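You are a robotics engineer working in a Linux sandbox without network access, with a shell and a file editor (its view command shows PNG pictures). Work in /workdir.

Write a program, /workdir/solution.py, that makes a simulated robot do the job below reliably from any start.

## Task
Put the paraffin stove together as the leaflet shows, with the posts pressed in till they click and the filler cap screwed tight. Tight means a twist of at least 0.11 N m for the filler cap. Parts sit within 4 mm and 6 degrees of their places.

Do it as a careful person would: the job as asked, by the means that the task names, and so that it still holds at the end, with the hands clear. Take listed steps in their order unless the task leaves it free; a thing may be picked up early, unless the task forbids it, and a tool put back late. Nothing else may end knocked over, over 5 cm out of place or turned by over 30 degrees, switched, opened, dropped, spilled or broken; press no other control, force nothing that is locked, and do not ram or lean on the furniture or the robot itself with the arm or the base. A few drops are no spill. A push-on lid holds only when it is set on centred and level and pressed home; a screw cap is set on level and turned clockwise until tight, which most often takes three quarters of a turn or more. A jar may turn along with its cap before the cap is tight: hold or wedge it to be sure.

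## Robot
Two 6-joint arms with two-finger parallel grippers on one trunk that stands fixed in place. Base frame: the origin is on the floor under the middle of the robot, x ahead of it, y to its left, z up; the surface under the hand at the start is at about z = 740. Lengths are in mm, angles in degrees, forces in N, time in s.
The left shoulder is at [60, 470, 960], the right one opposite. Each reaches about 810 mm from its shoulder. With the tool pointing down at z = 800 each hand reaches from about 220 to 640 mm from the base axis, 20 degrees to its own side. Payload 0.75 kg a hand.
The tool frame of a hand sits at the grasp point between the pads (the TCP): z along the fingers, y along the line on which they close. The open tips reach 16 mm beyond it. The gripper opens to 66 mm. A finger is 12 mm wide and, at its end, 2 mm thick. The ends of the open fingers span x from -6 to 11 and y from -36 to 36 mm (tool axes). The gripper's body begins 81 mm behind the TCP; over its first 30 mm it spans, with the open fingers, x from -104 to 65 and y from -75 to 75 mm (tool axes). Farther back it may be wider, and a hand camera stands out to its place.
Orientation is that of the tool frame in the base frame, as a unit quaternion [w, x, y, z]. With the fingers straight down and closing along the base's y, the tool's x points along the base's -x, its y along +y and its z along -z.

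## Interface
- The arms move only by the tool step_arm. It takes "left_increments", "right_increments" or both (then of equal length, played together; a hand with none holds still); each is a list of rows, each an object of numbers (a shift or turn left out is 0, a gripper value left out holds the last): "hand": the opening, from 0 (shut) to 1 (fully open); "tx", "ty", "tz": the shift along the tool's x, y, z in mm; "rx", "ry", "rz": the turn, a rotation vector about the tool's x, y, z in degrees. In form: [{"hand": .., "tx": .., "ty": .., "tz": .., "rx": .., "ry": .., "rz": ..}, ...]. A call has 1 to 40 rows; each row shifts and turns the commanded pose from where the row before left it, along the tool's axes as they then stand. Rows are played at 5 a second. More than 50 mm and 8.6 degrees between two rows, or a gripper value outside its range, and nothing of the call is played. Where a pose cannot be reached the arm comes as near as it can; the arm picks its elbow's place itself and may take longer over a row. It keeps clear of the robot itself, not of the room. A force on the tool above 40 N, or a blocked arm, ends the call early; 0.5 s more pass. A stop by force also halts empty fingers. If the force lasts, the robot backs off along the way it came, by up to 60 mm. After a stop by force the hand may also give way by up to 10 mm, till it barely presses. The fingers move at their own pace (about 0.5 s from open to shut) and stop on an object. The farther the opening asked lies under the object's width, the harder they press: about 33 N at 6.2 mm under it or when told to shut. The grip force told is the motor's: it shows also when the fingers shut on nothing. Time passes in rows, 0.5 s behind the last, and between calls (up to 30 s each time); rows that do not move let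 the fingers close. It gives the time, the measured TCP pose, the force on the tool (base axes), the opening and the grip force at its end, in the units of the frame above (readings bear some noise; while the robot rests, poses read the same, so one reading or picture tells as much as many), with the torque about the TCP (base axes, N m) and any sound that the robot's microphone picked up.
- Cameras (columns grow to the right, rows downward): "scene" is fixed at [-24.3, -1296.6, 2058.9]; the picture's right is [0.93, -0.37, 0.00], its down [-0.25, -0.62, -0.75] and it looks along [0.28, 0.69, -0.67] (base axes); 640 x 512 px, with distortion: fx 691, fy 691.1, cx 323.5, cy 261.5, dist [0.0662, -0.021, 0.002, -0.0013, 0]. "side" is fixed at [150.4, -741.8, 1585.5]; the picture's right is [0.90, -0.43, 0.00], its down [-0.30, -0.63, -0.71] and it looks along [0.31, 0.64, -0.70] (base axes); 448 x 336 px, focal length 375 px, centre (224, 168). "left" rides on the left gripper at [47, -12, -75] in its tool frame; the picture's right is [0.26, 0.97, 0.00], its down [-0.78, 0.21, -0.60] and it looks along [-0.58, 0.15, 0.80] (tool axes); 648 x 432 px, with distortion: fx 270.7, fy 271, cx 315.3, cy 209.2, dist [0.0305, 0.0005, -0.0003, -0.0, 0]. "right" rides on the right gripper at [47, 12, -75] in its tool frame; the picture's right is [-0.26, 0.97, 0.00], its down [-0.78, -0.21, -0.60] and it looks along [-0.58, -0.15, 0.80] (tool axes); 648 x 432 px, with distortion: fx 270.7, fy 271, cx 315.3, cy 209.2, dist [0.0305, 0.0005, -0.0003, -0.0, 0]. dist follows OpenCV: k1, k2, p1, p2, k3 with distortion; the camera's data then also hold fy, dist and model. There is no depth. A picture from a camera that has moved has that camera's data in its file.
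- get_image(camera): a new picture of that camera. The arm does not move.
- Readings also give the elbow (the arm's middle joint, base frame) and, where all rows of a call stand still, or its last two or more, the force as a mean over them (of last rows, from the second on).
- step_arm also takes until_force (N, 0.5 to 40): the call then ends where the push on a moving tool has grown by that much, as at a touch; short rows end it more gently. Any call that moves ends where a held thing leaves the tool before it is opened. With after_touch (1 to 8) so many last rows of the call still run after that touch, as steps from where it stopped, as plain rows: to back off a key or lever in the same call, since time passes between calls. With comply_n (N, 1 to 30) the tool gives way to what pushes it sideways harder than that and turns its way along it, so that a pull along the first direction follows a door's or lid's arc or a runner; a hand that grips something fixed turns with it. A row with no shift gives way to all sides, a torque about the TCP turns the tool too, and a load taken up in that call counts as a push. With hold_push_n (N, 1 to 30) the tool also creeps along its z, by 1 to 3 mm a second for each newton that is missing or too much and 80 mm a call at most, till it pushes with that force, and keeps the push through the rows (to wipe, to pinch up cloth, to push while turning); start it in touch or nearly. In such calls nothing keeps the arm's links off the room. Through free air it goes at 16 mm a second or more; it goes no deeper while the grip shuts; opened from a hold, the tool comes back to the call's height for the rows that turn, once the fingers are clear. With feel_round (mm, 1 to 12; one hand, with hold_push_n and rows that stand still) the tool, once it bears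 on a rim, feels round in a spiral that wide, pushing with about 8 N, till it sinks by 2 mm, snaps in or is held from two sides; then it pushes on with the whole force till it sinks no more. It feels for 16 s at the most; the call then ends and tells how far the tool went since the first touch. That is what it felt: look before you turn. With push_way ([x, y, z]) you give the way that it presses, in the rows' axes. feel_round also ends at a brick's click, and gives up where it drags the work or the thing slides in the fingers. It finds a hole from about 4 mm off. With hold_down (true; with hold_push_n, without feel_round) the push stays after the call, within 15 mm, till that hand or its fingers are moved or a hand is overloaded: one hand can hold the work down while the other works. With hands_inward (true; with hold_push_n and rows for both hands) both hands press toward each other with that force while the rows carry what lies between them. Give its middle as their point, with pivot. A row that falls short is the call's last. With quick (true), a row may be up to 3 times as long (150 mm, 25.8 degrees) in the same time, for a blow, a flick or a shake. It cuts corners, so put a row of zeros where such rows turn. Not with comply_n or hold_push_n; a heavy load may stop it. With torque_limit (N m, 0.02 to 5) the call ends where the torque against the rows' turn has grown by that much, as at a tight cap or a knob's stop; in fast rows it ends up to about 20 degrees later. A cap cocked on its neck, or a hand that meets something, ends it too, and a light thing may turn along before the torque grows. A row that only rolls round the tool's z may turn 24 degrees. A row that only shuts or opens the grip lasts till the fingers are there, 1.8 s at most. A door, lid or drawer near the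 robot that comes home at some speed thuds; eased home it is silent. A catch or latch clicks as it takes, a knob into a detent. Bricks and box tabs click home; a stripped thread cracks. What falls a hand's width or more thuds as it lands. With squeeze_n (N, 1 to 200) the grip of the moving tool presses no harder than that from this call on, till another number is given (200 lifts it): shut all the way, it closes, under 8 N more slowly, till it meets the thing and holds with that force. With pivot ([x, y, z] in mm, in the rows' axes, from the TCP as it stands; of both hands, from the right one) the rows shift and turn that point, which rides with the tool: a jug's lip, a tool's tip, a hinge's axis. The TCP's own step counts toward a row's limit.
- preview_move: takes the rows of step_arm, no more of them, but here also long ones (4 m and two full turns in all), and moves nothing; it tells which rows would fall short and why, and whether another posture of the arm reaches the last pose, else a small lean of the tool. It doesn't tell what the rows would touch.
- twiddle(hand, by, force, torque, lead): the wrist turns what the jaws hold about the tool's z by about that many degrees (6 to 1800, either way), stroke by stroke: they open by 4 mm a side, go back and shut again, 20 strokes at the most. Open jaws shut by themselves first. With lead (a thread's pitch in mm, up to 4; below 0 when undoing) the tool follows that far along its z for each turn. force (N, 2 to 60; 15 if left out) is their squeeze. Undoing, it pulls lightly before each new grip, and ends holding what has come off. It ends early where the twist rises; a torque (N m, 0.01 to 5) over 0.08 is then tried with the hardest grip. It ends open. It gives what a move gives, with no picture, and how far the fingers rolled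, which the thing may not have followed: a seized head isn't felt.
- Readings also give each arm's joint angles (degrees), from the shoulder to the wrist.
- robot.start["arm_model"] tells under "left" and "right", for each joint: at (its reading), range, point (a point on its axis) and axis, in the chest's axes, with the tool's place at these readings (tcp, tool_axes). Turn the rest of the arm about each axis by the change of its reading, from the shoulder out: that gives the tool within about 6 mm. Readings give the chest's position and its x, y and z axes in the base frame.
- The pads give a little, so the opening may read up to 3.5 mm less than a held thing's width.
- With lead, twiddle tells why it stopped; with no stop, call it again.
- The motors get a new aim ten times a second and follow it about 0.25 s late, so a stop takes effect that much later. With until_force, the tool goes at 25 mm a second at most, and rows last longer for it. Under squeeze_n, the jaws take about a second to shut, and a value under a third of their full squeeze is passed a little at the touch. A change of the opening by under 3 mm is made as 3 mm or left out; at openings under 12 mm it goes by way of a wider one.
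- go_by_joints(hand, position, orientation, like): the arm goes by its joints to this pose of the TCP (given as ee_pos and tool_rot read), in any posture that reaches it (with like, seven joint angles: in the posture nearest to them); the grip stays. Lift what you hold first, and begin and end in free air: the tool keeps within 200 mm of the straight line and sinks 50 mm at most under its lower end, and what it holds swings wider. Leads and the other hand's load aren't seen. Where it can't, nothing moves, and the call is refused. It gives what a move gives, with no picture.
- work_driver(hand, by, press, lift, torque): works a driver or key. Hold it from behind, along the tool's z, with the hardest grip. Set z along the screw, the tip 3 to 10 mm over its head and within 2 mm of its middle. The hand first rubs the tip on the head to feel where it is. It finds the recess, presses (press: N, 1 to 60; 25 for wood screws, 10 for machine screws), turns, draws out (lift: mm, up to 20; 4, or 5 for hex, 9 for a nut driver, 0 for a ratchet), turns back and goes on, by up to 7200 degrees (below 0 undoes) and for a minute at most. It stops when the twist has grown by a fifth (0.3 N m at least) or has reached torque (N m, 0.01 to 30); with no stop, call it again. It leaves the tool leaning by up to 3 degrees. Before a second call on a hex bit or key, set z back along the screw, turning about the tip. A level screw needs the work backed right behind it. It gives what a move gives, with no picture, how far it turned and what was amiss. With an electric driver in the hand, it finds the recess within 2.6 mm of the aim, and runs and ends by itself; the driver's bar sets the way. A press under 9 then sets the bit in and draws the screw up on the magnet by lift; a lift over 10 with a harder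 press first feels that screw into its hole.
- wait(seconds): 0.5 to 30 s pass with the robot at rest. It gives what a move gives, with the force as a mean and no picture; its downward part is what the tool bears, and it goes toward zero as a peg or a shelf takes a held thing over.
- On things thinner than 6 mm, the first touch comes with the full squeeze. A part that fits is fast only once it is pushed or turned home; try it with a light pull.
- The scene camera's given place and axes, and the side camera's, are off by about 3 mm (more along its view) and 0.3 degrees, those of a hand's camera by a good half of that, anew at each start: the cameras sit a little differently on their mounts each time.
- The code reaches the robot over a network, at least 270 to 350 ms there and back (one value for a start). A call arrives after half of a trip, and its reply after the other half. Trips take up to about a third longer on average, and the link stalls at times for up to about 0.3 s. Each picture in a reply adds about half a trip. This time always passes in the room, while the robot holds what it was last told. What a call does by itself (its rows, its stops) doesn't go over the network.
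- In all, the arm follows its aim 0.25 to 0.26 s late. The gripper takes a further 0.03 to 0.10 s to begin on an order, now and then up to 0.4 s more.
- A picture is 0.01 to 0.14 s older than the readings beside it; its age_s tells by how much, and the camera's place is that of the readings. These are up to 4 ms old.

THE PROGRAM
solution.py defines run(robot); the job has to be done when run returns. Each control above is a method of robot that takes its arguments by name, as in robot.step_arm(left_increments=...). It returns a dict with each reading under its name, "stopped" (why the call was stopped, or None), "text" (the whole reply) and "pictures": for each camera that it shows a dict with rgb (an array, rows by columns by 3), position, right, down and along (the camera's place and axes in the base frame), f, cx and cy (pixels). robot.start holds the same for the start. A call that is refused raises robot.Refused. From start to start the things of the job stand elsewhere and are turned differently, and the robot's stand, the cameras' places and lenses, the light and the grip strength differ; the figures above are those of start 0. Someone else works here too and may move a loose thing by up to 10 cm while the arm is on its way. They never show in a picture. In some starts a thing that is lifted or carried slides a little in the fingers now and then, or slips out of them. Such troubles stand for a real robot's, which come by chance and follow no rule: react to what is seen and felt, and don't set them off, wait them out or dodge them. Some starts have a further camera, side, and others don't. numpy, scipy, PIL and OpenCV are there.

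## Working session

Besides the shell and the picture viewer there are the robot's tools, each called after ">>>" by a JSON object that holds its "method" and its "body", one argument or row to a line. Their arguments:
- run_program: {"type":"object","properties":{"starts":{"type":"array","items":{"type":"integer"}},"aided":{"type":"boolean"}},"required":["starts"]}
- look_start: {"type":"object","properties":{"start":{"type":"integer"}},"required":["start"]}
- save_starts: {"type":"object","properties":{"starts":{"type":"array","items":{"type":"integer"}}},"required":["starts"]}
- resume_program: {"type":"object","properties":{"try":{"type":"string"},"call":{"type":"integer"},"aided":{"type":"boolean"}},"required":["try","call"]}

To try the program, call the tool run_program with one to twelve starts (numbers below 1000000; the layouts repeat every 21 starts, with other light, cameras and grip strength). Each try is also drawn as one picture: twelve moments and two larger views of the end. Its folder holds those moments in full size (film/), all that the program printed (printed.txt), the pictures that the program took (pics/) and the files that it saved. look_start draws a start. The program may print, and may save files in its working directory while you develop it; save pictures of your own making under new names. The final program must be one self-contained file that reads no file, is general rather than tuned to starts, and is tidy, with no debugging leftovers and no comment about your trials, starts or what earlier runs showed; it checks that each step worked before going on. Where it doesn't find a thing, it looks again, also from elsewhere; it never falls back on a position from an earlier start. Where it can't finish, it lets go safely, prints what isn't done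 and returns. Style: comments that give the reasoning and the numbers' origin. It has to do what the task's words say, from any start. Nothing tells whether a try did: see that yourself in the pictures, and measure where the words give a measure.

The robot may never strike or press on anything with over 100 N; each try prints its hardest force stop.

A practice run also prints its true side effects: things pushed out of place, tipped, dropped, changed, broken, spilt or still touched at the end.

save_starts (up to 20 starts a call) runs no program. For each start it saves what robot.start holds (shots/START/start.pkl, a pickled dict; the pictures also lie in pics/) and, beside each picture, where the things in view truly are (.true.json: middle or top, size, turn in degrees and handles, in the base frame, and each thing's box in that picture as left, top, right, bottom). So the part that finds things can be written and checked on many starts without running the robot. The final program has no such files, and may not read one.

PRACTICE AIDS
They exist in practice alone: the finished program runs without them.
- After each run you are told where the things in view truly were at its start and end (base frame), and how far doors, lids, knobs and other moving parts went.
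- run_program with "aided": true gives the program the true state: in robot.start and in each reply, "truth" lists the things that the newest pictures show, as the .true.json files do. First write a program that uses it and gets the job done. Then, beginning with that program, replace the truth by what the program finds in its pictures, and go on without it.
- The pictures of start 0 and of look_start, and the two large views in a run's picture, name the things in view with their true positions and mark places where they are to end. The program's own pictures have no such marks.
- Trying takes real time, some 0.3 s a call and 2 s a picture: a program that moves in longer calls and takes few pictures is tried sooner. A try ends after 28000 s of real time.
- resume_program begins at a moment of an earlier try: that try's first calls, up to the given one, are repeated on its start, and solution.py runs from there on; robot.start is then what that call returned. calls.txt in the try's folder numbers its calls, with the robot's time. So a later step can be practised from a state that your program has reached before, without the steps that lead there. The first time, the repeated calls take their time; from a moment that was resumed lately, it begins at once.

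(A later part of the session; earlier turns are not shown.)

```bash
cd /workdir && cat src/a_geo.py src/b_parts.py src/c_belief.py
```

```text
"""Puts the paraffin stove together: filler cap, wicks, narrow and wide sleeve, heat jacket, flame
spreader, posts, drip plate and pot support, in the leaflet's order.

The fits have about a millimetre of play, while the arms' readings are off by centimetres. So all rests
on the hand cameras: models of the parts are fitted to the edges in their pictures, and one Gaussian
belief ties together the arms' errors and the poses of all things. For each part one hand takes it, both
cameras measure how it is held, it is lowered by feel, and its seat is checked in new pictures. A step
that goes wrong raises Trouble, and is taken up again from the state that is then seen.
"""
from typing import NamedTuple

import cv2
import numpy as np
from numpy.linalg import inv, norm
from scipy.spatial import cKDTree
from scipy.spatial.transform import Rotation


class Trouble(Exception):
    """A step did not work out."""


# ---------------------------------------------------------------- poses (4x4; mm, degrees)

def shift(x=0.0, y=0.0, z=0.0):
    pose = np.eye(4)
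    pose[:3, 3] = x, y, z
    return pose


def turn(axis, angle):
    c, s = np.cos(np.radians(angle)), np.sin(np.radians(angle))
    i, j = {'x': (1, 2), 'y': (2, 0), 'z': (0, 1)}[axis]
    pose = np.eye(4)
    pose[i, i], pose[i, j], pose[j, i], pose[j, j] = c, -s, s, c
    return pose


def to_pose(six):
    """The pose of a shift and a rotation vector."""
    pose = shift(*six[:3])
    pose[:3, :3] = cv2.Rodrigues(np.radians(six[3:]))[0]
    return pose


def to_six(pose):
    return np.r_[pose[:3, 3], Rotation.from_matrix(pose[:3, :3]).as_rotvec(degrees=True)]


def apply(pose, points):
    return np.asarray(points, float) @ pose[:3, :3].T + pose[:3, 3]


def polar(radius, angle, z=0.0):
    return np.array([radius * np.cos(np.radians(angle)), radius * np.sin(np.radians(angle)), z])


def bearing(vector):
    return np.degrees(np.arctan2(vector[1], vector[0]))


def wrap(angle, period=360.0):
    return (angle + period / 2) % period - period / 2


def tilt(pose):
    return np.degrees(np.arccos(np.clip(pose[2, 2], -1, 1)))


def pointing(place, heading, lean=0.0, roll=0.0):
    """A tool pose: fingers down, then leant so that their tips swing toward the heading."""
    return shift(*place) @ turn('z', heading) @ turn('y', 180 - lean) @ turn('z', roll)


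# ---------------------------------------------------------------- shapes

TABLE, GREEN, BLACK, BRASS, RED, WHITE, WOOD, SHINY, RIM, MESH = range(10)


class Shape:
    """A body made of turned pieces (material, axis, profile of radius and height) and of
    upright boxes (material, pose of the middle, half sizes)."""

    def __init__(self, lathes=(), boxes=()):
        self.lathes, self.boxes = list(lathes), list(boxes)
        # Flat rings get a trace of slope, so that one formula serves for every cone.
        self.cones = np.array([(axis[0], axis[1], r0, z0, r1, z1 if z1 != z0 else z0 + 0.01, material)
                               for material, axis, profile in self.lathes
                               for (r0, z0), (r1, z1) in zip(profile, profile[1:])]).reshape(-1, 7)
        self.rings = np.array(sorted({(axis[0], axis[1], r, z) for _, axis, profile in self.lathes
                                      for r, z in profile if r > 0})).reshape(-1, 4)
        corners = [apply(pose, np.multiply(half, (a, b, c))) for _, pose, half in self.boxes
                   for a in (-1, 1) for b in (-1, 1) for c in (-1, 1)]
        spans = np.array([(np.hypot(x, y) + r, z) for x, y, r, z in self.rings]
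                         + [(np.hypot(x, y), z) for x, y, z in corners])
        self.radius, self.top = spans.max(0)
        self.middle = np.array([0, 0, (self.top + spans[:, 1].min()) / 2])
        self.bound = np.hypot(spans[:, 0], spans[:, 1] - self.middle[2]).max()
        self.is_rod = self.top > 10 * self.radius

    def lying(self):
        """Its pose when it has fallen over, about the place under its middle."""
        return shift(-self.top / 2, 0, self.radius) @ turn('y', 90)

    def dulled(self):
        """As it looks when it lies: a rim is bright only while it mirrors the ceiling."""
        return Shape([(SHINY if material == RIM else material, *rest) for material, *rest in self.lathes], self.boxes)

    def core(self):
        """A plainer shape to search for: a rack's block, or else what is round about the axis."""
        block = [piece for piece in self.boxes if piece[0] == WOOD]
        return Shape(boxes=block) if block else Shape(piece for piece in self.lathes if norm(piece[1][:2]) == 0)

    def points(self):
        """Points on the rims."""
        return np.array([polar(r, angle, z) + (x, y, 0) for x, y, r, z in self.rings
                         for angle in np.linspace(0, 360, 4 + int(r / 4), endpoint=False)])

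    def gap(self, points):
        """How far each point keeps from the body, taken as solid down to the ground."""
        x, y, r, z = self.rings.T
        beside = [np.hypot(points[:, :1] - x, points[:, 1:2] - y) - r]
        above = [points[:, 2:] - z]
        for _, pose, half in self.boxes:
            outside = np.abs(apply(inv(pose), points)) - half
            beside.append(outside[:, :2].max(1, keepdims=True))
            above.append(points[:, 2:] - pose[2, 3] - half[2])
        return np.maximum(np.hstack(beside), np.hstack(above)).min(1)

    def cast(self, eye, rays):
        """How far each unit ray from the eye goes till it meets the body, and what it meets."""
        depth, material = np.full(len(rays), np.inf), np.zeros(len(rays), int)
        near = norm(np.cross(rays, self.middle - eye), axis=1) < self.bound
        rays, hits, kinds = rays[near], [], []
        x, y, r0, z0, r1, z1, cone_material = self.cones.T
        slope = (r1 - r0) / (z1 - z0)
        ex, ey, er = eye[0] - x, eye[1] - y, r0 + slope * (eye[2] - z0)
        dx, dy, dz = rays.T[:, :, None]
        a = dx ** 2 + dy ** 2 - (slope * dz) ** 2
        b = dx * ex + dy * ey - slope * dz * er
        with np.errstate(invalid='ignore', divide='ignore'):
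            root = np.sqrt(b * b - a * (ex ** 2 + ey ** 2 - er ** 2))
            for t in ((-b - root) / a, (-b + root) / a):
                z = eye[2] + t * dz
                hits.append(np.where((t > 0) & ((z - z0) * (z - z1) <= 0), t, np.inf))
                kinds += list(cone_material)
            for box_material, pose, half in self.boxes:
                start, way = apply(inv(pose), eye), rays @ pose[:3, :3]
                t = np.stack([(half - start) / way, (np.negative(half) - start) / way])
                enter, leave = t.min(0).max(1), t.max(0).min(1)
                hits.append(np.where((enter > 0) & (enter < leave), enter, np.inf)[:, None])
                kinds.append(box_material)
        hits = np.hstack(hits)
        depth[near], material[near] = hits.min(1), np.array(kinds)[hits.argmin(1)]
        return depth, np.where(np.isfinite(depth), material, TABLE)

    def outline(self, eye, step):
        """Points, about a step apart, and their tangents on all lines that may show as edges."""
        points, tangents, lines = [], [], []
        for x, y, r, z in self.rings:
            angle = np.linspace(0, 2 * np.pi, int(np.clip(2 * np.pi * r / step, 12, 110)), endpoint=False)
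            c, s = np.cos(angle), np.sin(angle)
            points.append(np.c_[x + r * c, y + r * s, z + 0 * c])
            tangents.append(np.c_[-s, c, 0 * c])
        for x, y, r0, z0, r1, z1, _ in self.cones:
            toward = eye[:2] - (x, y)
            cosine = (r0 + (r1 - r0) / (z1 - z0) * (eye[2] - z0)) / max(norm(toward), 1e-6)
            if abs(cosine) < 1 and abs(z1 - z0) > 3:
                for side in (-1, 1):
                    angle = bearing(toward) + side * np.degrees(np.arccos(cosine))
                    lines.append((polar(r0, angle, z0) + (x, y, 0), polar(r1, angle, z1) + (x, y, 0)))
        for _, pose, half in self.boxes:
            for axis in range(3):
                for a, b in ((1, 1), (1, -1), (-1, 1), (-1, -1)):
                    lines.append([apply(pose, np.roll((end, a, b), axis) * half) for end in (-1, 1)])
        for start, end in lines:
            length = norm(end - start)
            count = max(1, int(length / step))
            points.append(start + (np.arange(count)[:, None] + 0.5) / count * (end - start))
            tangents.append(np.tile((end - start) / length, (count, 1)))
        return np.vstack(points), np.vstack(tangents)
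# The parts, measured in hand-camera pictures. Each has its origin under its middle; the tank's x
# points away from the filler neck, at the far socket.
AXIS = (0, 0)
TUBES = [polar(38, 22.5 + 45 * k, 101) for k in range(8)]
SOCKETS = [polar(98, 120 * k, 73) for k in range(3)]
NECK = polar(95.8, 180, 70)
DECK = 92.0


def sleeve_shape(outer):
    """Perforated sheet between two beads."""
    wall = outer - 1.2
    return Shape([(MESH, AXIS, [(outer - 2, 80), (outer - 2, 0), (outer, 0), (outer, 2), (wall, 3), (wall, 77), (outer, 78), (outer, 80)]),
                  (RIM, AXIS, [(outer, 80), (outer - 2, 80)])])


def mouth_pieces(top, rim, outer, inner, foot):
    return [(SHINY, top, [(outer, foot), (outer, top[2])]), (rim, top, [(outer, top[2]), (inner, top[2])]),
            (BLACK, top, [(inner, top[2]), (0, top[2] - 1)])]


def wick_pieces(axis=AXIS, foot=0.0):
    return [(SHINY, axis, [(0, foot), (4, foot), (4, foot + 80)]),
            (WHITE, axis, [(4, foot + 80), (4, foot + 114), (0, foot + 114)])]


def post_pieces(axis=AXIS, foot=0.0):
    return [(SHINY, axis, [(0, foot), (5, foot), (5, foot + 122), (3.3, foot + 122), (3.3, foot + 133), (0, foot + 136)])]


TANK = Shape(
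    [(GREEN, AXIS, [(119.5, 0), (119.5, 44), (116.7, 50.3), (112.7, 54.7), (50, 56), (50, 88.5)]),
     (BLACK, AXIS, [(50, 88.5), (70.6, 88.5), (70.6, 98.5), (68.7, 99.4), (67.3, 96), (67.3, DECK), (27, DECK),
                    (22.2, 101.4), (0, 101.4)])]
    + mouth_pieces(NECK, BRASS, 13.1, 10.5, 55)
    + [piece for tube in TUBES for piece in mouth_pieces(tube, BRASS, 6.55, 0, DECK)[:2]]
    + [piece for socket in SOCKETS for piece in mouth_pieces(socket, RIM, 9, 5.3, 55)])
CAP = Shape([(RED, AXIS, [(0, 0), (16.4, 0), (16.4, 17), (0, 17)])])
WICK = Shape(wick_pieces())
POST = Shape(post_pieces())
NARROW, WIDE = sleeve_shape(29), sleeve_shape(48)
JACKET = Shape([(GREEN, AXIS, [(64, 0), (66, 0), (66, 80), (64, 80), (64, 0)])])
SPREADER = Shape([(BLACK, AXIS, [(0, 0), (25, 0), (25, 6), (30.5, 6), (30.5, 9.5), (7, 9.5)]),
                  (SHINY, AXIS, [(7, 9.5), (7, 24)]), (BRASS, AXIS, [(7, 24), (0, 24)])])
PLATE = Shape([(GREEN, AXIS, [(68.5, 3), (68.5, 0), (116.5, 0), (116.5, 17), (113.5, 17), (113.5, 3), (68.5, 3)])]
              + [(SHINY, polar(98, 120 * k), [(4, 3.1), (0, 3.1)]) for k in range(3)])
SUPPORT = Shape([(BLACK, AXIS, [(83.5, 0), (91.7, 0), (91.7, 8), (83.5, 8), (83.5, 0)])],
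                [(BLACK, turn('z', 45 + 90 * k) @ shift(r, 0, z), half) for k in range(4)
                 for r, z, half in ((62, 25, (29, 3, 7)), (87.5, 13, (4.5, 5, 5)))])
WICK_RACK, POST_RACK = (36.5, 72, 20.5), (30, 46, 19)
WICK_HOLES = [np.array([x, y, 6.0]) for x in (-18, 18) for y in (-51, -17, 17, 51)]
POST_HOLES = [np.array([0, y, 6.0]) for y in (-32, 0, 32)]


def rack_shape(half, pieces, holes):
    return Shape([piece for hole in holes for piece in pieces(hole, hole[2])], [(WOOD, shift(z=half[2]), half)])
# ---------------------------------------------------------------- what is known, and how well

class Belief:
    """One Gaussian over the errors of both arms and the poses of all things."""

    def __init__(self):
        self.x, self.cov = np.zeros(0), np.zeros((0, 0))

    def add(self, sigmas):
        index = len(self.x) + np.arange(len(sigmas))
        self.x, self.cov = np.r_[self.x, np.zeros(len(sigmas))], np.pad(self.cov, (0, len(sigmas)))
        self.fade(index, sigmas)
        return index

    def fade(self, index, sigmas, keep=0.0):
        """Forget these entries, wholly or all but a share, in favour of zero with that spread."""
        self.x[index] *= keep
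        self.cov[index] *= keep
        self.cov[:, index] *= keep
        self.loosen(index, np.multiply(sigmas, np.sqrt(1 - keep ** 2)))

    def loosen(self, index, sigmas):
        self.cov[index, index] += np.square(sigmas)

    def linearise(self, pose_of, index):
        """A pose that depends on these entries, its derivatives, and its covariance."""
        pose = pose_of(self.x)
        back, slopes = inv(pose), np.zeros((6, len(self.x)))
        for i in index:
            x = self.x.copy()
            x[i] += 1e-3
            step = back @ pose_of(x)
            slopes[:, i] = np.r_[step[:3, 3], np.degrees([step[2, 1], step[0, 2], step[1, 0]])] * 1e3
        return pose, slopes, slopes @ self.cov @ slopes.T

    def learn(self, slopes, prior, change, information):
        """Take in that a linearised pose was found changed by so much."""
        gain = self.cov @ slopes.T @ inv(prior)
        self.x += gain @ change
        self.cov -= gain @ (prior - inv(inv(prior) + information)) @ gain.T
        self.cov = (self.cov + self.cov.T) / 2


class Thing:
    """A body at parent * frame * (small unknown pose) * local; the parent is a thing or an arm.
    Its marks are things that sit on it, and tell its place where they hide it. Its origin is the seat
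    that it was taken from."""

    def __init__(self, belief, name, shape=None, period=0):
        self.belief, self.name, self.shape, self.period = belief, name, shape, period
        self.index = belief.add(np.zeros(6))
        self.parent = self.frame = self.local = self.origin = None
        self.lost, self.clicked, self.marks = True, False, []

    def put(self, parent, frame, sigmas, local=np.eye(4)):
        self.parent, self.frame, self.local, self.lost = parent, frame, local, False
        self.belief.fade(self.index, sigmas)

    def with_marks(self):
        """One shape for the thing and its marks."""
        lathes = [(material, apply(mark.frame, (*axis[:2], 0)), np.add(profile, (0, mark.frame[2, 3])))
                  for mark in self.marks for material, axis, profile in mark.shape.lathes]
        return Shape(self.shape.lathes + lathes, self.shape.boxes)

    def is_known(self):
        return not self.lost and (not isinstance(self.parent, Thing) or self.parent.is_known())

    def like_turns(self):
        return np.arange(0, 360, self.period or 10)

    def lies(self):
        return tilt(self.pose()) > 40

    def relative(self, x=None):
        return self.frame @ to_pose((self.belief.x if x is None else x)[self.index]) @ self.local

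    def pose(self, x=None):
        return self.parent.pose(x) @ self.relative(x) if self.parent else self.relative(x)

    def depends(self):
        return set(self.index) | (self.parent.depends() if self.parent else set())


class Seat(NamedTuple):
    """A place for a part, which rides with the thing that it is on."""
    parent: Thing
    frame: np.ndarray

    def pose(self):
        return self.parent.pose() @ self.frame
```

```bash
cd /workdir && cat src/e_vision.py
```

```text
# ---------------------------------------------------------------- seeing

# Each material's looks, taken from pictures of it: mean and spread of log brightness, of log
# red/green and of log green/blue, all against the table in the same picture.
LOOKS = {
    TABLE: ((-0.15, 0, 0), (0.28, 0.03, 0.04)),
    GREEN: ((-0.65, -0.55, 0.08), (0.4, 0.19, 0.08)),
    BLACK: ((-1.1, -0.05, -0.13), (0.27, 0.05, 0.08)),
    BRASS: ((-0.45, 0.12, 0.52), (0.35, 0.07, 0.17)),
    RED: ((-0.65, 0.88, -0.09), (0.35, 0.24, 0.11)),
    WHITE: ((0.14, -0.06, -0.13), (0.2, 0.03, 0.045)),
    WOOD: ((-0.7, 0.25, 0.08), (0.25, 0.05, 0.05)),
    SHINY: ((-0.8, 0, 0.1), (0.42, 0.25, 0.3)),
    RIM: ((0.0, -0.1, -0.15), (0.28, 0.05, 0.08)),
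    MESH: ((-0.5, -0.02, -0.01), (0.28, 0.07, 0.06)),
}
# A finger (x, distance from its pad, z in the tool frame) and the gripper's body with the camera.
FINGER = np.array([(-3, 0, 16.5), (8.5, 0, 16.5), (8.5, 3, 16.5), (-3, 3, 16.5),
                   (-30, 0, -55), (24, 0, -55), (24, 34, -55), (-30, 34, -55)])
CARRIER = np.array([(x, y, z) for x in (-30, 24) for y in (14, 52) for z in (-36, -70)])
BODY = np.array([(x, y, z) for x in (-104, 75) for y in (-75, 75) for z in (-55, -200)])


def sample(image, pixels):
    """Interpolate an image. OpenCV takes no more than 32766 rows of places, so they are put in rows of 64."""
    count = pixels.size // 2
    rows = np.resize(np.float32(pixels), (count // 64 + 1, 64, 2))
    values = cv2.remap(image, rows, None, cv2.INTER_LINEAR, borderMode=cv2.BORDER_REPLICATE)
    return values.reshape(-1, *image.shape[2:])[:count].reshape(pixels.shape[:-1] + image.shape[2:])


def camera_pose(picture):
    pose = shift(*picture['position'])
    pose[:3, :3] = Rotation.from_matrix(np.c_[picture['right'], picture['down'], picture['along']]).as_matrix()
    return pose


class View:
    """A hand camera's picture, with what is needed to compare shapes with it."""

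    def __init__(self, picture, arm, other):
        self.arm, self.q = arm, arm.q
        self.focal = np.array([picture['f'], picture.get('fy', picture['f'])])
        self.centre = np.array([picture['cx'], picture['cy']])
        self.distortion = np.array(picture.get('dist', np.zeros(5)), float)
        self.image = cv2.GaussianBlur(picture['rgb'].astype(np.float32), (0, 0), 0.5)
        self.free = np.zeros(self.image.shape[:2], np.float32)
        self.free[2:-2, 2:-2] = 1
        for hand in (arm, other):
            for side in (-1, 1):
                for corners in (FINGER, CARRIER):
                    self.hide(hand.pose(), (corners + (0, hand.opening / 2, 0)) * (1, side, 1))
        self.hide(other.pose(), BODY)
        self.free = cv2.erode(self.free, np.ones((5, 5)))

        red, green, blue = cv2.split(np.log(self.image + 10))
        light = (red + green + blue) / 3
        self.colour = np.dstack([light, red - green, green - blue])
        # The tan table is the yardstick for exposure and colour cast. The leaflet is nearly as tan and may
        # fill a picture, so the table's hue is the one that most of this camera's pictures have shown.
        arm.hues.append(self.typical((0.15, 0.27), (0.15, 0.17))[1:])
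        self.colour -= np.float32(self.typical(np.median(arm.hues, axis=0), (0.07, 0.09)))
        self.maps = {}

    def typical(self, hue, span):
        """The median colour of the well lit pixels of about this hue."""
        near = (np.abs(self.colour[..., 1:] - hue) < span).all(2) & (self.colour[..., 0] > 4.4) & (self.free > 0)
        return np.median(self.colour[near], axis=0) if near.sum() > 500 else np.r_[5.0, hue]

    def hide(self, pose, corners):
        """Blank out a convex body."""
        corners = apply(inv(self.pose()) @ pose, corners)
        points = (corners[:, None, None] + (corners[:, None] - corners[:, None, None])
                  * np.linspace(0, 1, 12)[:, None]).reshape(-1, 3)
        points = points[points[:, 2] > 0.35 * norm(points, axis=1)]
        if len(points):
            cv2.fillConvexPoly(self.free, cv2.convexHull(np.int32(self.project(points).round())), 0)

    def pose(self, x=None):
        x = self.arm.belief.x if x is None else x
        return self.arm.pose(x, self.q) @ self.arm.mount @ to_pose(x[self.arm.mount_errors])

    def project(self, points):
        flat = points[..., :2] / np.maximum(points[..., 2:], 1)
        x, y = flat[..., 0], flat[..., 1]
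        k1, k2, p1, p2, k3 = self.distortion
        r = np.minimum(x * x + y * y, 3)
        grow = 1 + r * (k1 + r * (k2 + r * k3))
        return np.stack([x * grow + 2 * p1 * x * y + p2 * (r + 2 * x * x),
                         y * grow + 2 * p2 * x * y + p1 * (r + 2 * y * y)], -1) * self.focal + self.centre

    def render(self, bodies):
        """The material that each pixel should show, of these shapes at poses in the camera's frame."""
        height, width = self.free.shape
        lens = np.array([(self.focal[0], 0, self.centre[0]), (0, self.focal[1], self.centre[1]), (0, 0, 1)])
        pixels = np.float32(np.dstack(np.meshgrid(range(0, width, 2), range(0, height, 2)))) + 0.5
        rays = cv2.convertPointsToHomogeneous(cv2.undistortPoints(pixels.reshape(-1, 1, 2), lens, self.distortion))[:, 0]
        rays /= norm(rays, axis=1)[:, None]
        depths, materials = zip(*(shape.cast(inv(pose)[:3, 3], rays @ pose[:3, :3]) for shape, pose in bodies))
        nearest = np.take_along_axis(np.uint8(materials), np.argmin(depths, axis=0)[None], 0)
        return cv2.resize(nearest.reshape(pixels.shape[:2]), (width, height), interpolation=cv2.INTER_NEAREST)

    def streaks(self, bodies):
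        """For each pixel, whether it shows a narrow thing besides these bodies (above 0) or not (below 0)."""
        material, plain = self.render(bodies), (TABLE, WOOD, GREEN)
        explained = np.max([self.likeness(kind) * cv2.dilate(np.uint8(material == kind), np.ones((5, 5))) for kind in plain], axis=0)
        telling = self.free * cv2.erode(np.uint8(np.isin(material, plain)), np.ones((5, 5)))
        # From an overview a rod is 5 to 12 pixels wide; outlines are thinner, and the floor is wider.
        strange = cv2.morphologyEx((1 - explained) * self.free, cv2.MORPH_OPEN, np.ones((3, 3)))
        strange = cv2.morphologyEx(strange, cv2.MORPH_TOPHAT, np.ones((19, 19)))
        return cv2.GaussianBlur((strange - 0.25) * telling, (0, 0), 2)

    def likeness(self, material):
        """For each pixel, from 0 to 1, how well it could show this material."""
        if material not in self.maps:
            mean, spread = np.float32(LOOKS[material])
            off = np.square((self.colour - mean) / spread).sum(2)
            self.maps[material] = 1 / (1 + np.square(off / 7))
        return self.maps[material]

    def distinct(self, material):
        """Where this material shows and the table does not. Perforated steel mirrors the table, and
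        is told from it by its holes: brightness that changes in every direction."""
        if material not in (MESH, RIM):
            return self.likeness(material) * (1 - self.likeness(TABLE)) * self.free
        down, right = np.gradient(self.colour[..., 0])
        a, b, c = (cv2.GaussianBlur(part, (0, 0), 2.5) for part in (right * right, down * down, right * down))
        grain = np.sqrt(np.maximum((a + b) / 2 - np.hypot((a - b) / 2, c), 0))
        return np.clip((grain - 0.01) / 0.02, 0, 1) * self.likeness(MESH) * self.free


class Edges:
    """The edge points that a shape shows at a pose in the camera's frame, among other things."""

    def __init__(self, view, shape, pose, others=(), step=3.0, masked=True):
        eye = inv(pose)[:3, 3]
        points, tangents = shape.outline(eye, step * norm(eye - shape.middle) / view.focal[0])
        seen = apply(pose, points)
        pixels = view.project(seen)
        keep = ((sample(view.free, pixels) > 0.99) | (not masked)) & (seen[:, 2] > 20)
        self.share = keep.mean()
        points, seen, pixels, tangents = points[keep], seen[keep], pixels[keep], tangents[keep] @ pose[:3, :3].T
        distance = norm(seen, axis=1)
        across = np.cross(seen, tangents)
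        across /= norm(across, axis=1)[:, None] + 1e-9
        # One ray a little to either side tells what the edge parts, and whether it is hidden.
        rays = np.vstack([seen / distance[:, None] + side * 0.6 / view.focal[0] * across for side in (-1, 1)])
        depth, material = shape.cast(eye, rays @ pose[:3, :3])
        own = np.isfinite(depth)
        for other, other_pose in others:
            other_depth, other_material = other.cast(inv(other_pose)[:3, 3], rays @ other_pose[:3, :3])
            nearer = other_depth < depth
            depth[nearer], material[nearer], own[nearer] = other_depth[nearer], other_material[nearer], False
        behind = np.minimum(depth.reshape(2, -1) - distance, 99)
        material, own = material.reshape(2, -1), own.reshape(2, -1)
        # A ray that grazes a round side enters it well before the outline's own point.
        graze = np.where(behind.max(0) > 4, 2 + np.sqrt(shape.radius * distance / view.focal[0] * 1.5), 3)
        keep = ((behind.min(0) > -graze) & ((np.abs(behind) < graze) & own).any(0)
                & ((material[0] != material[1]) | (behind.max(0) > 6)))
        along = view.project(seen + 0.1 * tangents) - pixels
        normals = np.c_[-along[:, 1], along[:, 0]] / (norm(along, axis=1)[:, None] + 1e-9)
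        normals *= np.sign(((view.project(seen + across) - pixels) * normals).sum(1))[:, None]
        # The nearer side comes first, and normals point away from it.
        flip = np.where(material[0] != material[1], np.where(np.abs(behind[0] - behind[1]) > 4, behind[1] < behind[0],
                                                             material[1] < material[0]), behind[1] < behind[0])
        self.points, self.pixels = points[keep], pixels[keep]
        self.normals = np.where(flip[:, None], -normals, normals)[keep]
        self.material = np.where(flip, material[::-1], material)[:, keep]
        self.own = np.where(flip, own[::-1], own)[:, keep]

    def slopes(self, view, pose):
        """How many pixels each point moves along its normal for a small change of the pose."""
        moved = [view.project(apply(pose @ to_pose(1e-2 * unit), self.points)) for unit in np.eye(6)]
        return (((np.array(moved) - self.pixels) * self.normals).sum(2) * 1e2).T

    def candidates(self, view, reach):
        """The six likeliest edges along each normal: how far off they lie, and their worth (0 to 1)."""
        steps = np.arange(-reach - 2, reach + 2.1, 0.5)
        line = self.pixels[:, None] + steps[:, None] * self.normals[:, None]
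        beside = 1.2 * self.normals[:, None, ::-1] * (1, -1)
        colour = sum(sample(view.image, line + k * beside) for k in (-1, 0, 1)) / 3
        jump = norm(colour[:, 5:-1] - colour[:, 1:-5], axis=2)
        before, here, after = jump[:, :-2], jump[:, 1:-1], jump[:, 2:]
        contrast = here / (colour[:, 4:-4].mean(2) + 40)
        worth = contrast ** 2 / (contrast ** 2 + 0.12 ** 2) * (here > before) * (here >= after)
        for side, sign in enumerate((-1, 1)):
            for material in np.unique(self.material[side]):
                rows = self.material[side] == material
                # Colours bleed across an edge, so they are read both near it and farther off.
                like = np.maximum(*(sample(view.likeness(material), line[rows, 4:-4] + sign * away * self.normals[rows, None])
                                    for away in (1.5, 3)))
                # What lies behind a body is less certain than the body itself.
                worth[rows] *= np.where(self.own[side, rows, None], 0.1 + 0.9 * like, 0.5 + 0.5 * like)
        worth *= sample(view.free, line[:, 4:-4]) > 0.5
        offsets = steps[4:-4] + 0.25 * np.clip((before - after) / np.minimum(before - 2 * here + after, -1e-6), -1, 1)
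        best = np.argsort(-worth * (1 - 0.3 * np.abs(offsets) / reach), axis=1)[:, :6]
        return np.take_along_axis(offsets, best, 1), np.take_along_axis(worth, best, 1)


def match(view, shape, pose, prior, others, guess=None):
    """Fit a shape's edges to the picture, near a pose with this covariance. Gives a score from 0 to 1,
    the number of edge points, the change of the pose and the information that the edges hold on it."""
    random = np.random.default_rng(0)
    change = np.zeros(6) if guess is None else guess
    stiffness, score, information = inv(prior), 0.0, np.zeros((6, 6))
    for again in range(4):
        now = pose @ to_pose(change)
        edges = Edges(view, shape, now, others)
        if len(edges.points) < 12:
            return 0.0, 0, change, np.zeros((6, 6))
        # Steps are taken in the frame of the pose as it now stands; this turns them into changes.
        into = np.array([to_six(to_pose(change) @ to_pose(1e-2 * unit)) - change for unit in np.eye(6)]).T * 1e2
        slopes = edges.slopes(view, now) @ inv(into)
        # Search widely by drawing poses, but no farther than the edges' slopes hold (about 7 pixels).
        cov = inv(stiffness + slopes.T @ slopes / len(slopes) / (7.0, 3.0, 1.5, 1.5)[again] ** 2)
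        spread = np.sqrt(np.einsum('ij,jk,ik->i', slopes, cov, slopes))
        offsets, worth = edges.candidates(view, int(np.clip(3 * np.percentile(spread, 90), 4, 24)))
        step, few = np.zeros(6), slice(None, None, 1 + len(slopes) // 250)
        while True:
            width = np.sqrt(np.trace(slopes @ cov @ slopes.T) / len(slopes))
            if width < 0.7:
                break
            draws = np.vstack([step, step + random.standard_normal((500, 6)) @ np.linalg.cholesky(cov).T])
            miss = np.float32(draws @ slopes[few].T)[:, :, None] - np.float32(offsets[few])
            fit = (np.float32(worth[few]) / (1 + np.square(miss / np.float32(0.6 + 0.4 * width)))).max(2).mean(1)
            merit = 100 * fit - 0.5 * (((change + draws) @ stiffness) * (change + draws)).sum(1)
            best = draws[np.argsort(-merit)[:20]]
            step, cov = best[:5].mean(0), 0.5 * np.cov(best.T) + 0.2 * cov
        # Least squares on the nearest edges. Blur makes each kind of edge lie a little off; that
        # offset is fitted along and left out again.
        kinds = np.unique(edges.material[0] * 16 + edges.material[1], return_inverse=True)[1]
        full = np.c_[slopes, np.eye(kinds.max() + 1)[kinds]]
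        step = np.r_[step, np.zeros(kinds.max() + 1)]
        held = np.eye(len(step)) / 0.35 ** 2
        held[:6, :6] = stiffness
        for width in (1.2, 0.9, 0.7, 0.6, 0.6):
            miss = offsets - (full @ step)[:, None]
            weights = worth / (1 + (miss / width) ** 2) ** 2
            pick = np.arange(len(full)), weights.argmax(1)
            # Neighbouring points err alike, so that many count for no more than 100 of 0.5 pixels each.
            weight = weights[pick] * min(1, 100 / len(full)) / 0.5 ** 2
            normal = full.T * weight @ full + held
            step += np.linalg.solve(normal, full.T @ (weight * miss[pick]) - held @ (step + np.pad(change, (0, len(step) - 6))))
        change = change + step[:6]
        # In a busy patch edges are met anywhere, so what is met 3 pixels aside is taken off.
        on, before, behind = ((worth / (1 + (offsets - (full @ step)[:, None] + aside) ** 2)).max(1).mean() for aside in (0, -3, 3))
        score = on - (before + behind) / 2
        information = inv(inv(normal)[:6, :6]) - stiffness
        if np.sqrt(np.mean((slopes @ step[:6]) ** 2)) < 0.8:
            break
    return score, len(full), change, information


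def best_turn(view, shape, pose, angles):
    """The pose turned about its own axis to where the most edges meet."""
    def merit(angle):
        edges = Edges(view, shape, pose @ turn('z', angle))
        if not len(edges.points):
            return 0
        offsets, worth = edges.candidates(view, 3)
        return ((worth / (1 + (offsets / 1.5) ** 2)).max(1) - 0.2).sum()

    return pose @ turn('z', max(angles, key=merit))


def search(view, shape, floor, reach, rest):
    """Likely places, best first, of a shape that rests so on a plane (in the camera's frame), within
    reach of its origin. This goes by colour alone: the body's just inside its edges, not so outside."""
    maps = np.zeros((len(LOOKS),) + view.free.shape, np.float32)
    # Bright steel takes on any colour, so it is only used for rods, which have little else.
    materials = {piece[0] for piece in shape.lathes + shape.boxes} - (set() if shape.is_rod else {SHINY})
    for material in materials:
        maps[material] = cv2.GaussianBlur(view.distinct(material), (0, 0), 1.5)
    anything = maps.max(0) > 0.5
    height, width = view.free.shape
    cell = 70.0
    fine = np.linspace(-0.45, 0.45, 10) * cell
    moves = np.array([(a, b, 0) for a in fine for b in fine])
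    cells = np.arange(-round(reach / cell), round(reach / cell) + 1) * cell
    # A lying tube and a block look the same after half a turn.
    yaws = range(0, 180, 12) if tilt(rest) or shape.boxes else (0,)
    found = []
    for x, y in ((x, y) for x in cells for y in cells if np.hypot(x, y) < reach + cell / 2):
        here = floor @ shift(x, y)
        middle = apply(here @ rest, shape.middle)
        size = view.focal[0] * (shape.bound + cell / 2) / max(middle[2], 1)
        (left, top), (right, bottom) = np.int32([view.project(middle) - size, view.project(middle) + size]).clip(0)
        if middle[2] < 60 or norm(middle) > 600 or anything[top:bottom, left:right].sum() < 60:
            continue
        for yaw in yaws:
            pose = here @ turn('z', yaw) @ rest
            edges = Edges(view, shape, pose, step=9, masked=False)
            telling = (edges.material[0] != edges.material[1]) & np.isin(edges.material[0], list(materials)) & (edges.material[1] != MESH)
            if telling.sum() < 6:
                continue
            pixels = view.project(apply(pose, edges.points[telling]) + (moves @ floor[:3, :3].T)[:, None])
            like = []
            for side in (-2.5, 5):
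                u, v = np.int32(pixels + side * edges.normals[telling] + 0.5).transpose(2, 0, 1)
                u, v = u.clip(0, width - 1), v.clip(0, height - 1)
                like.append(maps[edges.material[0, telling], v, u])
            shown = view.free[v, u]
            merit = ((like[0] - like[1]) * shown).sum(1) / (shown.sum(1) + 0.3 * telling.sum() + 1)
            found.append((merit.max(), here @ shift(*moves[merit.argmax()]) @ turn('z', yaw)))
    return sorted(found, key=lambda entry: -entry[0])
```

```bash
cd /workdir && cat src/f_bench.py; cat t82.py
```

```text
# ---------------------------------------------------------------- the bench: looking and getting about

TABLE_HEIGHT = 740.0
TABLE_SIGMAS = np.array([0, 0, 2, 0.1, 0.1, 0])
# How far (sigmas) a thing may have been nudged, and may be from a find on the table. One that has
# fallen may rest on another.
NUDGED = np.array([6, 6, 0, 0, 0, 3])
STANDING = np.array([10, 10, 0.3, 0.1, 0.1, 10])
FALLEN = np.array([10, 10, 8, 8, 8, 8])
# True matches score 0.25 to 0.6, false ones mostly under 0.1.
SEEN, FOUND = 0.16, 0.2
# More evidence than a chance match of a few points gives.
PROOF = 3.0
UPRIGHT = np.eye(4)


class Guess(NamedTuple):
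    """Where a lost thing may be, and how far (sigmas) from there."""
    seat: Seat
    nudge: np.ndarray
    rest: np.ndarray = UPRIGHT


class Bench:
    """Both arms and all things, with the means to find things and to keep clear of them."""

    def __init__(self, robot):
        self.robot, self.belief = robot, Belief()
        self.left, self.right = (Arm(robot, self.belief, name) for name in ('left', 'right'))
        self.left.pair = self.right.pair = self.left, self.right
        self.table = Thing(self.belief, 'table')
        self.table.put(None, shift(z=TABLE_HEIGHT), TABLE_SIGMAS)
        self.things, self.attempt, self.random = [], 0, np.random.default_rng(0)
        self.tank = self.new('tank', TANK, 360)

    def new(self, name, shape, period=0):
        self.things.append(Thing(self.belief, name, shape, period))
        return self.things[-1]

    def known(self, but=()):
        return [thing for thing in self.things if thing.is_known() and thing not in but]

    def other(self, arm):
        return self.right if arm is self.left else self.left

    def photo(self, arm):
        picture = self.robot.get_image(camera=arm.name)['pictures'][arm.name]
        arm.read_camera(camera_pose(picture))
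        return View(picture, arm, self.other(arm))

    def compare(self, view, thing, guess=None):
        """Match a thing near where it is believed to be: score, number of points, and what Belief.learn takes."""
        index = view.arm.depends() | set(view.arm.mount_errors) | thing.depends()
        pose, slopes, prior = self.belief.linearise(lambda x: inv(view.pose(x)) @ thing.pose(x), index)
        prior = prior + np.diag([0.1, 0.1, 0.1, 0.03, 0.03, 0.03]) ** 2
        others = [(other.shape, inv(view.pose()) @ other.pose()) for other in self.known([thing])]
        score, count, change, information = match(view, thing.shape.dulled() if thing.lies() else thing.shape, pose, prior, others,
                                                  None if guess is None else to_six(inv(pose) @ guess))
        return score, count, (slopes, prior, change, information)

    def track(self, view, thing, guess=None):
        """Learn from a picture, if it shows the thing within 4.5 sigmas of the belief. Gives the evidence:
        above zero only then, and the weightier either way the more edges should have shown."""
        score, count, (slopes, prior, change, information) = self.compare(view, thing, guess)
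        evidence = min(count, 100) * (score - 0.1)
        if score < SEEN or change @ inv(prior) @ change > 4.5 ** 2:
            return min(evidence, 0)
        self.belief.learn(slopes, prior, change, information)
        return evidence

    def sight(self, views, thing, nudge):
        """The evidence, if it is proof, that a thing is within a nudge (sigmas) of where it is believed to
        be. A fit can stick at wrong edges, so wide searches from either view may outbid the close one."""
        best = PROOF, self.belief.x, self.belief.cov
        _, x, cov = best
        for share, order, weight in ((0.15, 1, 1.0), (1, 1, 0.8), (1, -1, 0.8))[:len(views) + 1]:
            self.belief.x, self.belief.cov = x.copy(), cov.copy()
            self.belief.loosen(thing.index, np.multiply(nudge, share))
            evidence = weight * sum(self.track(view, each) for each in (thing, *thing.marks) for view in views[::order])
            log('   evidence', thing.name, share, order, round(evidence, 1), 'best', round(best[0], 1)) if (evidence < 10 if share < 1 else evidence > best[0]) else 0
            if evidence > best[0]:
                best = evidence, self.belief.x, self.belief.cov
        evidence, self.belief.x, self.belief.cov = best
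        return evidence if evidence > PROOF else 0

    def weigh(self, views, thing, guesses, enough):
        """Believe the guess that the pictures bear out best, if they give enough evidence for it."""
        x, cov, before = self.belief.x, self.belief.cov, dict(vars(thing))
        best = enough, x, cov, before
        for seat, nudge, rest in guesses:
            self.belief.x, self.belief.cov = x.copy(), cov.copy()
            thing.put(*seat, np.multiply(nudge, 0.1), rest)
            evidence = self.sight(views, thing, nudge)
            log('  guess', thing.name, seat.pose()[:3, 3], tilt(rest).round(), round(evidence, 1), thing.pose()[:3, 3], tilt(thing.pose()).round()) if evidence else 0
            # One rod is easily taken for its neighbour, and one on a rack for one behind it.
            levels = (0.1, 0.9) if seat.parent is self.table and not thing.lies() else (0.9,)
            if evidence > best[0] and (not thing.shape.is_rod or all(self.is_vacant(thing, thing.pose(), level) for level in levels)):
                best = evidence, self.belief.x, self.belief.cov, dict(vars(thing))
        evidence, self.belief.x, self.belief.cov, state = best
        vars(thing).update(state)
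        return evidence > enough

    def is_vacant(self, thing, pose, level=0.1):
        """Whether a find at this pose keeps clear, at that share of its height, of all that is known.
        What lies may lie on something, and nothing can be mistaken for the tank."""
        inner = thing.shape.radius * (0.4 if thing.shape.boxes else 0.9)
        ring = apply(pose, [polar(radius, angle, level * thing.shape.top) for radius in (0, inner / 2, inner) for angle in range(0, 360, 45)])
        ring[:, 2] = np.maximum(ring[:, 2], ring[0, 2])
        return thing is self.tank or all(other.shape.gap(apply(inv(other.pose()), ring)).min() > 0
                                         for other in self.known([thing, self.left.held, self.right.held]))

    def spot(self, view, thing, around, reach, rest=UPRIGHT, sigmas=(8, 8, 12, 3, 3, 8)):
        """Search the table round a place. Gives the pose (camera frame) of the best find, or None."""
        floor = inv(view.pose()) @ self.table.pose() @ shift(around[0], around[1])
        core = thing.with_marks().core()
        others = [(other.shape, inv(view.pose()) @ other.pose()) for other in self.known([thing])]
        into = np.kron(np.eye(2), rest[:3, :3])
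        prior = into.T @ np.diag(sigmas) ** 2 @ into
        best = FOUND, None
        finds = [place @ rest for merit, place in search(view, core, floor, reach, rest)
                 if merit > 0.15 and self.is_vacant(thing, view.pose() @ place @ rest)]
        for pose in finds[:4]:
            score, _, change, _ = match(view, core, pose, prior, others)
            # A corner alone fits anywhere, so what is mostly out of sight counts for less.
            score *= min(1, 0.3 + Edges(view, core, pose).share)
            if score > best[0]:
                best = score, pose @ to_pose(change)
        return best[1]

    def spot_rod(self, views, thing):
        """A fallen rod may lean anywhere, and its steel takes on any colour. So this breeds the line in space
        that best covers, in all views, what the known things leave unexplained."""
        eyes = [inv(view.pose()) @ self.table.pose() for view in views]
        maps = [view.streaks([(other.shape, inv(view.pose()) @ other.pose()) for other in self.known([thing])]) for view in views]
        half = thing.shape.top / 2

        def cover(middles, axes):
            points = middles[:, None] + axes[:, None] * np.linspace(-0.94, 0.94, 14)[:, None] * half
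            lines = [view.project(apply(eye, points)) for view, eye in zip(views, eyes)]
            return sum(sample(streaks, line).mean(1) * norm(line[:, 0] - line[:, -1], axis=1) for streaks, line in zip(maps, lines))

        # The table spans x from 190 to 800 and y from -670 to 670.
        middles = lattice((210, -650, 5), (780, 650, 70), 9)
        shown = sum(sample(streaks, view.project(apply(eye, middles))) for view, eye, streaks in zip(views, eyes, maps))
        middles = middles[np.argsort(-shown)[:1500]].repeat(20, 0)
        axes = self.random.standard_normal(middles.shape) * (1, 1, 0.4)
        for spread in (12, 10, 8, 6, 5, 4, 3, 2, 1.5, 1):
            axes /= norm(axes, axis=1)[:, None]
            # Its lower end rests on the table, or at most on a rack.
            lowest = middles[:, 2] - np.abs(axes[:, 2]) * half
            middles[:, 2] += np.clip(lowest, 3, 46) - lowest
            merits = cover(middles, axes)
            best = np.argsort(-merits)[:400].repeat(25)
            middle, axis, merit = middles[best[0]], axes[best[0]], merits[best[0]]
            steps = spread * self.random.standard_normal((2, len(best), 3)) * self.random.random((len(best), 1))
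            middles, axes = middles[best] + steps[0], axes[best] + steps[1] / 50
        log('  rod', middle, axis, round(float(merit), 2))
        # From afar its ends look alike. Most often it has toppled away from where it came from.
        axis *= np.sign(axis[:2] @ (middle - thing.origin.pose()[:3, 3])[:2])
        rest = turn('y', np.degrees(np.arccos(axis[2]))) @ shift(z=-half)
        return [Guess(Seat(self.table, shift(*middle) @ turn('z', bearing(axis))), FALLEN, rest)] if merit > 15 else []

    def turned(self, view, thing, pose):
        """Find how a spotted thing is turned. Of its like turns, one that was pushed aside has the
        nearest to its last."""
        if not thing.period:
            return pose
        last = bearing((inv(view.pose() @ pose) @ thing.pose())[:, 0]) if thing.parent else 0
        span = min(thing.period, 180) if thing.parent else thing.period
        return best_turn(view, thing.with_marks(), pose, last + np.arange(-span / 2, span / 2, 2.5))

    def on_table(self, pose, height=0.0):
        """The level seat, so high over the table, that lies under a pose."""
        pose = inv(self.table.pose()) @ pose
        return Seat(self.table, shift(*pose[:2, 3], height) @ turn('z', bearing(pose[:, 0])))

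    # -- calibration

    def viewpoint(self, arm, target, heading, lean, distance, roll=0.0, row=14.0):
        """A tool pose whose camera has the target so far ahead, so many degrees in from the tool's z:
        between and before the fingers."""
        pose = pointing((0, 0, 0), heading, lean, roll)
        ray = np.array([-np.sin(np.radians(row)), 0.07 * arm.side, np.cos(np.radians(row))])
        return shift(*(target - apply(pose, arm.mount[:3, 3] + distance * ray / norm(ray)))) @ pose

    def sight_tank(self, view):
        """While an arm's errors are still large, the tank is searched for round where it should show."""
        pose = self.spot(view, self.tank, self.tank.pose()[:2, 3], 120)
        if pose is None:
            return []
        believed = inv(pose) @ inv(view.pose()) @ self.tank.pose()
        pose = pose @ turn('z', bearing(believed[:, 0]))
        return [(view, pose)] if self.track(view, self.tank, guess=pose) > PROOF else []

    def first_sighting(self, arm):
        """Look for the tank from high up, as the arm's errors are not known yet."""
        self.tank.parent, self.tank.lost = None, True
        for place in ((480, 0), (480, 200 * arm.side), (330, 100 * arm.side), (620, 100 * arm.side)):
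            arm.move(self.viewpoint(arm, np.r_[place, TABLE_HEIGHT + 90], arm.heading(place), 20, 320, row=20))
            view = self.photo(arm)
            pose = self.spot(view, self.tank, place, 350)
            if pose is not None:
                pose = self.turned(view, self.tank, pose)
                self.tank.put(*self.on_table(view.pose() @ pose), STANDING * (6, 6, 1, 1, 1, 1))
                if self.track(view, self.tank, guess=pose) > PROOF:
                    return view, inv(view.pose()) @ self.tank.pose()
                self.tank.parent, self.tank.lost = None, True
        raise Trouble('the tank was not found')

    def forget_errors(self, keep_offsets):
        self.belief.fade(self.table.index, TABLE_SIGMAS)
        for arm in (self.left, self.right):
            offsets = self.belief.x[arm.errors[:6]]
            self.belief.fade(arm.errors, ARM_SIGMAS)
            self.belief.fade(arm.mount_errors, MOUNT_SIGMAS)
            self.belief.x[arm.errors[:6]] = offsets * keep_offsets

    def refit(self, sightings):
        """The first fits were linearised far from the truth, so they are done again from here. Gives the
        arms of those that agree."""
        self.tank.put(self.table, self.tank.relative(), STANDING)
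        self.forget_errors(keep_offsets=True)
        agreed = []
        for view, pose in sightings:
            self.belief.fade(view.arm.slack, SLACK_SIGMAS)
            agreed += [view.arm] if self.track(view, self.tank, guess=pose) > PROOF else []
        for arm in (self.left, self.right):
            self.belief.fade(arm.slack, SLACK_SIGMAS)
        return agreed

    def home(self, arm):
        place = (330, 340 * arm.side, 1040)
        return pointing(place, arm.heading(place), 15)

    def view_tank(self, arm, swing, lean, roll, distance):
        target = apply(self.tank.pose(), (0, 0, DECK))
        poses = (self.viewpoint(arm, target, arm.heading(target) + swing, lean + more, distance, roll, 18) for more in range(0, 25, 4))
        pose = next(filter(arm.can_reach, poses), None)
        if pose is None:
            return []
        arm.move(pose)
        return self.sight_tank(self.photo(arm))

    def calibrate(self):
        """Learn each arm's errors from views of the tank in many postures, high ones first."""
        self.forget_errors(keep_offsets=False)
        for arm in sorted((self.left, self.right), key=lambda arm: abs(arm.reading[1, 3])):
            arm.jump(self.home(arm))
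        sightings = [self.first_sighting(self.left)]
        for arm in (self.left, self.right):
            # One arm alone cannot tell an error of its azimuth from the tank's place.
            self.belief.loosen(self.tank.index, 4 * NUDGED)
            for posture in ((5, 25, 0, 310), (20, 12, 40, 280), (-20, 12, -40, 280), (-22, 42, 30, 240),
                            (22, 42, -30, 240), (0, 48, 0, 210), (0, 25, 0, 210)):
                sightings += self.view_tank(arm, *posture)
            arm.move(self.home(arm))
        self.refit(sightings)
        agreed = self.refit(sightings)
        # All this is void if the tank has not stood still.
        closing = self.view_tank(self.left, 0, 30, 0, 280)
        self.left.move(self.home(self.left))
        log('calibration', len(sightings), agreed.count(self.left), agreed.count(self.right), len(closing))
        if not closing or min(agreed.count(self.left), agreed.count(self.right)) < 5 - self.attempt:
            raise Trouble('the views of the tank do not agree')
from off import *
import re,sys,time
def strange(B,view,thing):
    size=view.free.shape[::-1]
    pixels=np.float32(np.mgrid[:size[1]:2,:size[0]:2][::-1].T.transpose(1,0,2))
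    K=np.array([[view.focal[0],0,view.centre[0]],[0,view.focal[1],view.centre[1]],[0,0,1]])
    flat=cv2.undistortPoints(pixels.reshape(-1,1,2),K,view.distortion)[:,0]
    rays=np.c_[flat,np.ones(len(flat))]; rays/=S.norm(rays,axis=1)[:,None]
    depth,material=np.full(len(rays),np.inf),np.zeros(len(rays),np.uint8)
    for other in B.known([thing]):
        eye=S.inv(other.pose())@view.pose()
        d,m=other.shape.cast(eye[:3,3],rays@eye[:3,:3].T); n=d<depth; depth[n],material[n]=d[n],m[n]
    material=cv2.resize(material.reshape(pixels.shape[:2]),size,interpolation=cv2.INTER_NEAREST)
    ex=np.zeros(size[::-1],np.float32)
    for m in np.unique(material):
        near=cv2.dilate(np.uint8(material==m),np.ones((5,5)))
        ex=np.maximum(ex,near*(view.likeness(m) if m in (S.TABLE,S.WOOD,S.GREEN) else 1))
    return (1-ex)*view.free
def cases(run):
    t=open(rundir(run)+'/dev.txt').read()
    return [(f,int(n)) for f,n in re.findall(r'== saved (f\d+) at.*\n   find post pictures from (\d+)',t)]
if __name__=='__main__':
    ims=[];lab=[]
    for r,n in ((0,82),(1,80),(2,75),(3,87),(4,71),(5,75),(6,71),(7,73),(8,72)):
        run=f'056_start{r}'; R=Run(run); f=[f for f,m in cases(run) if m==n-1][0]; B=bench(run,f)
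        v=view(B,R,n); t=time.time(); m=strange(B,v,B.sought); ims.append(np.uint8(255*m)[0:300,100:548]); lab.append(f'{r}:{n} {time.time()-t:.1f}')
    mont(ims,3,labels=lab)
```

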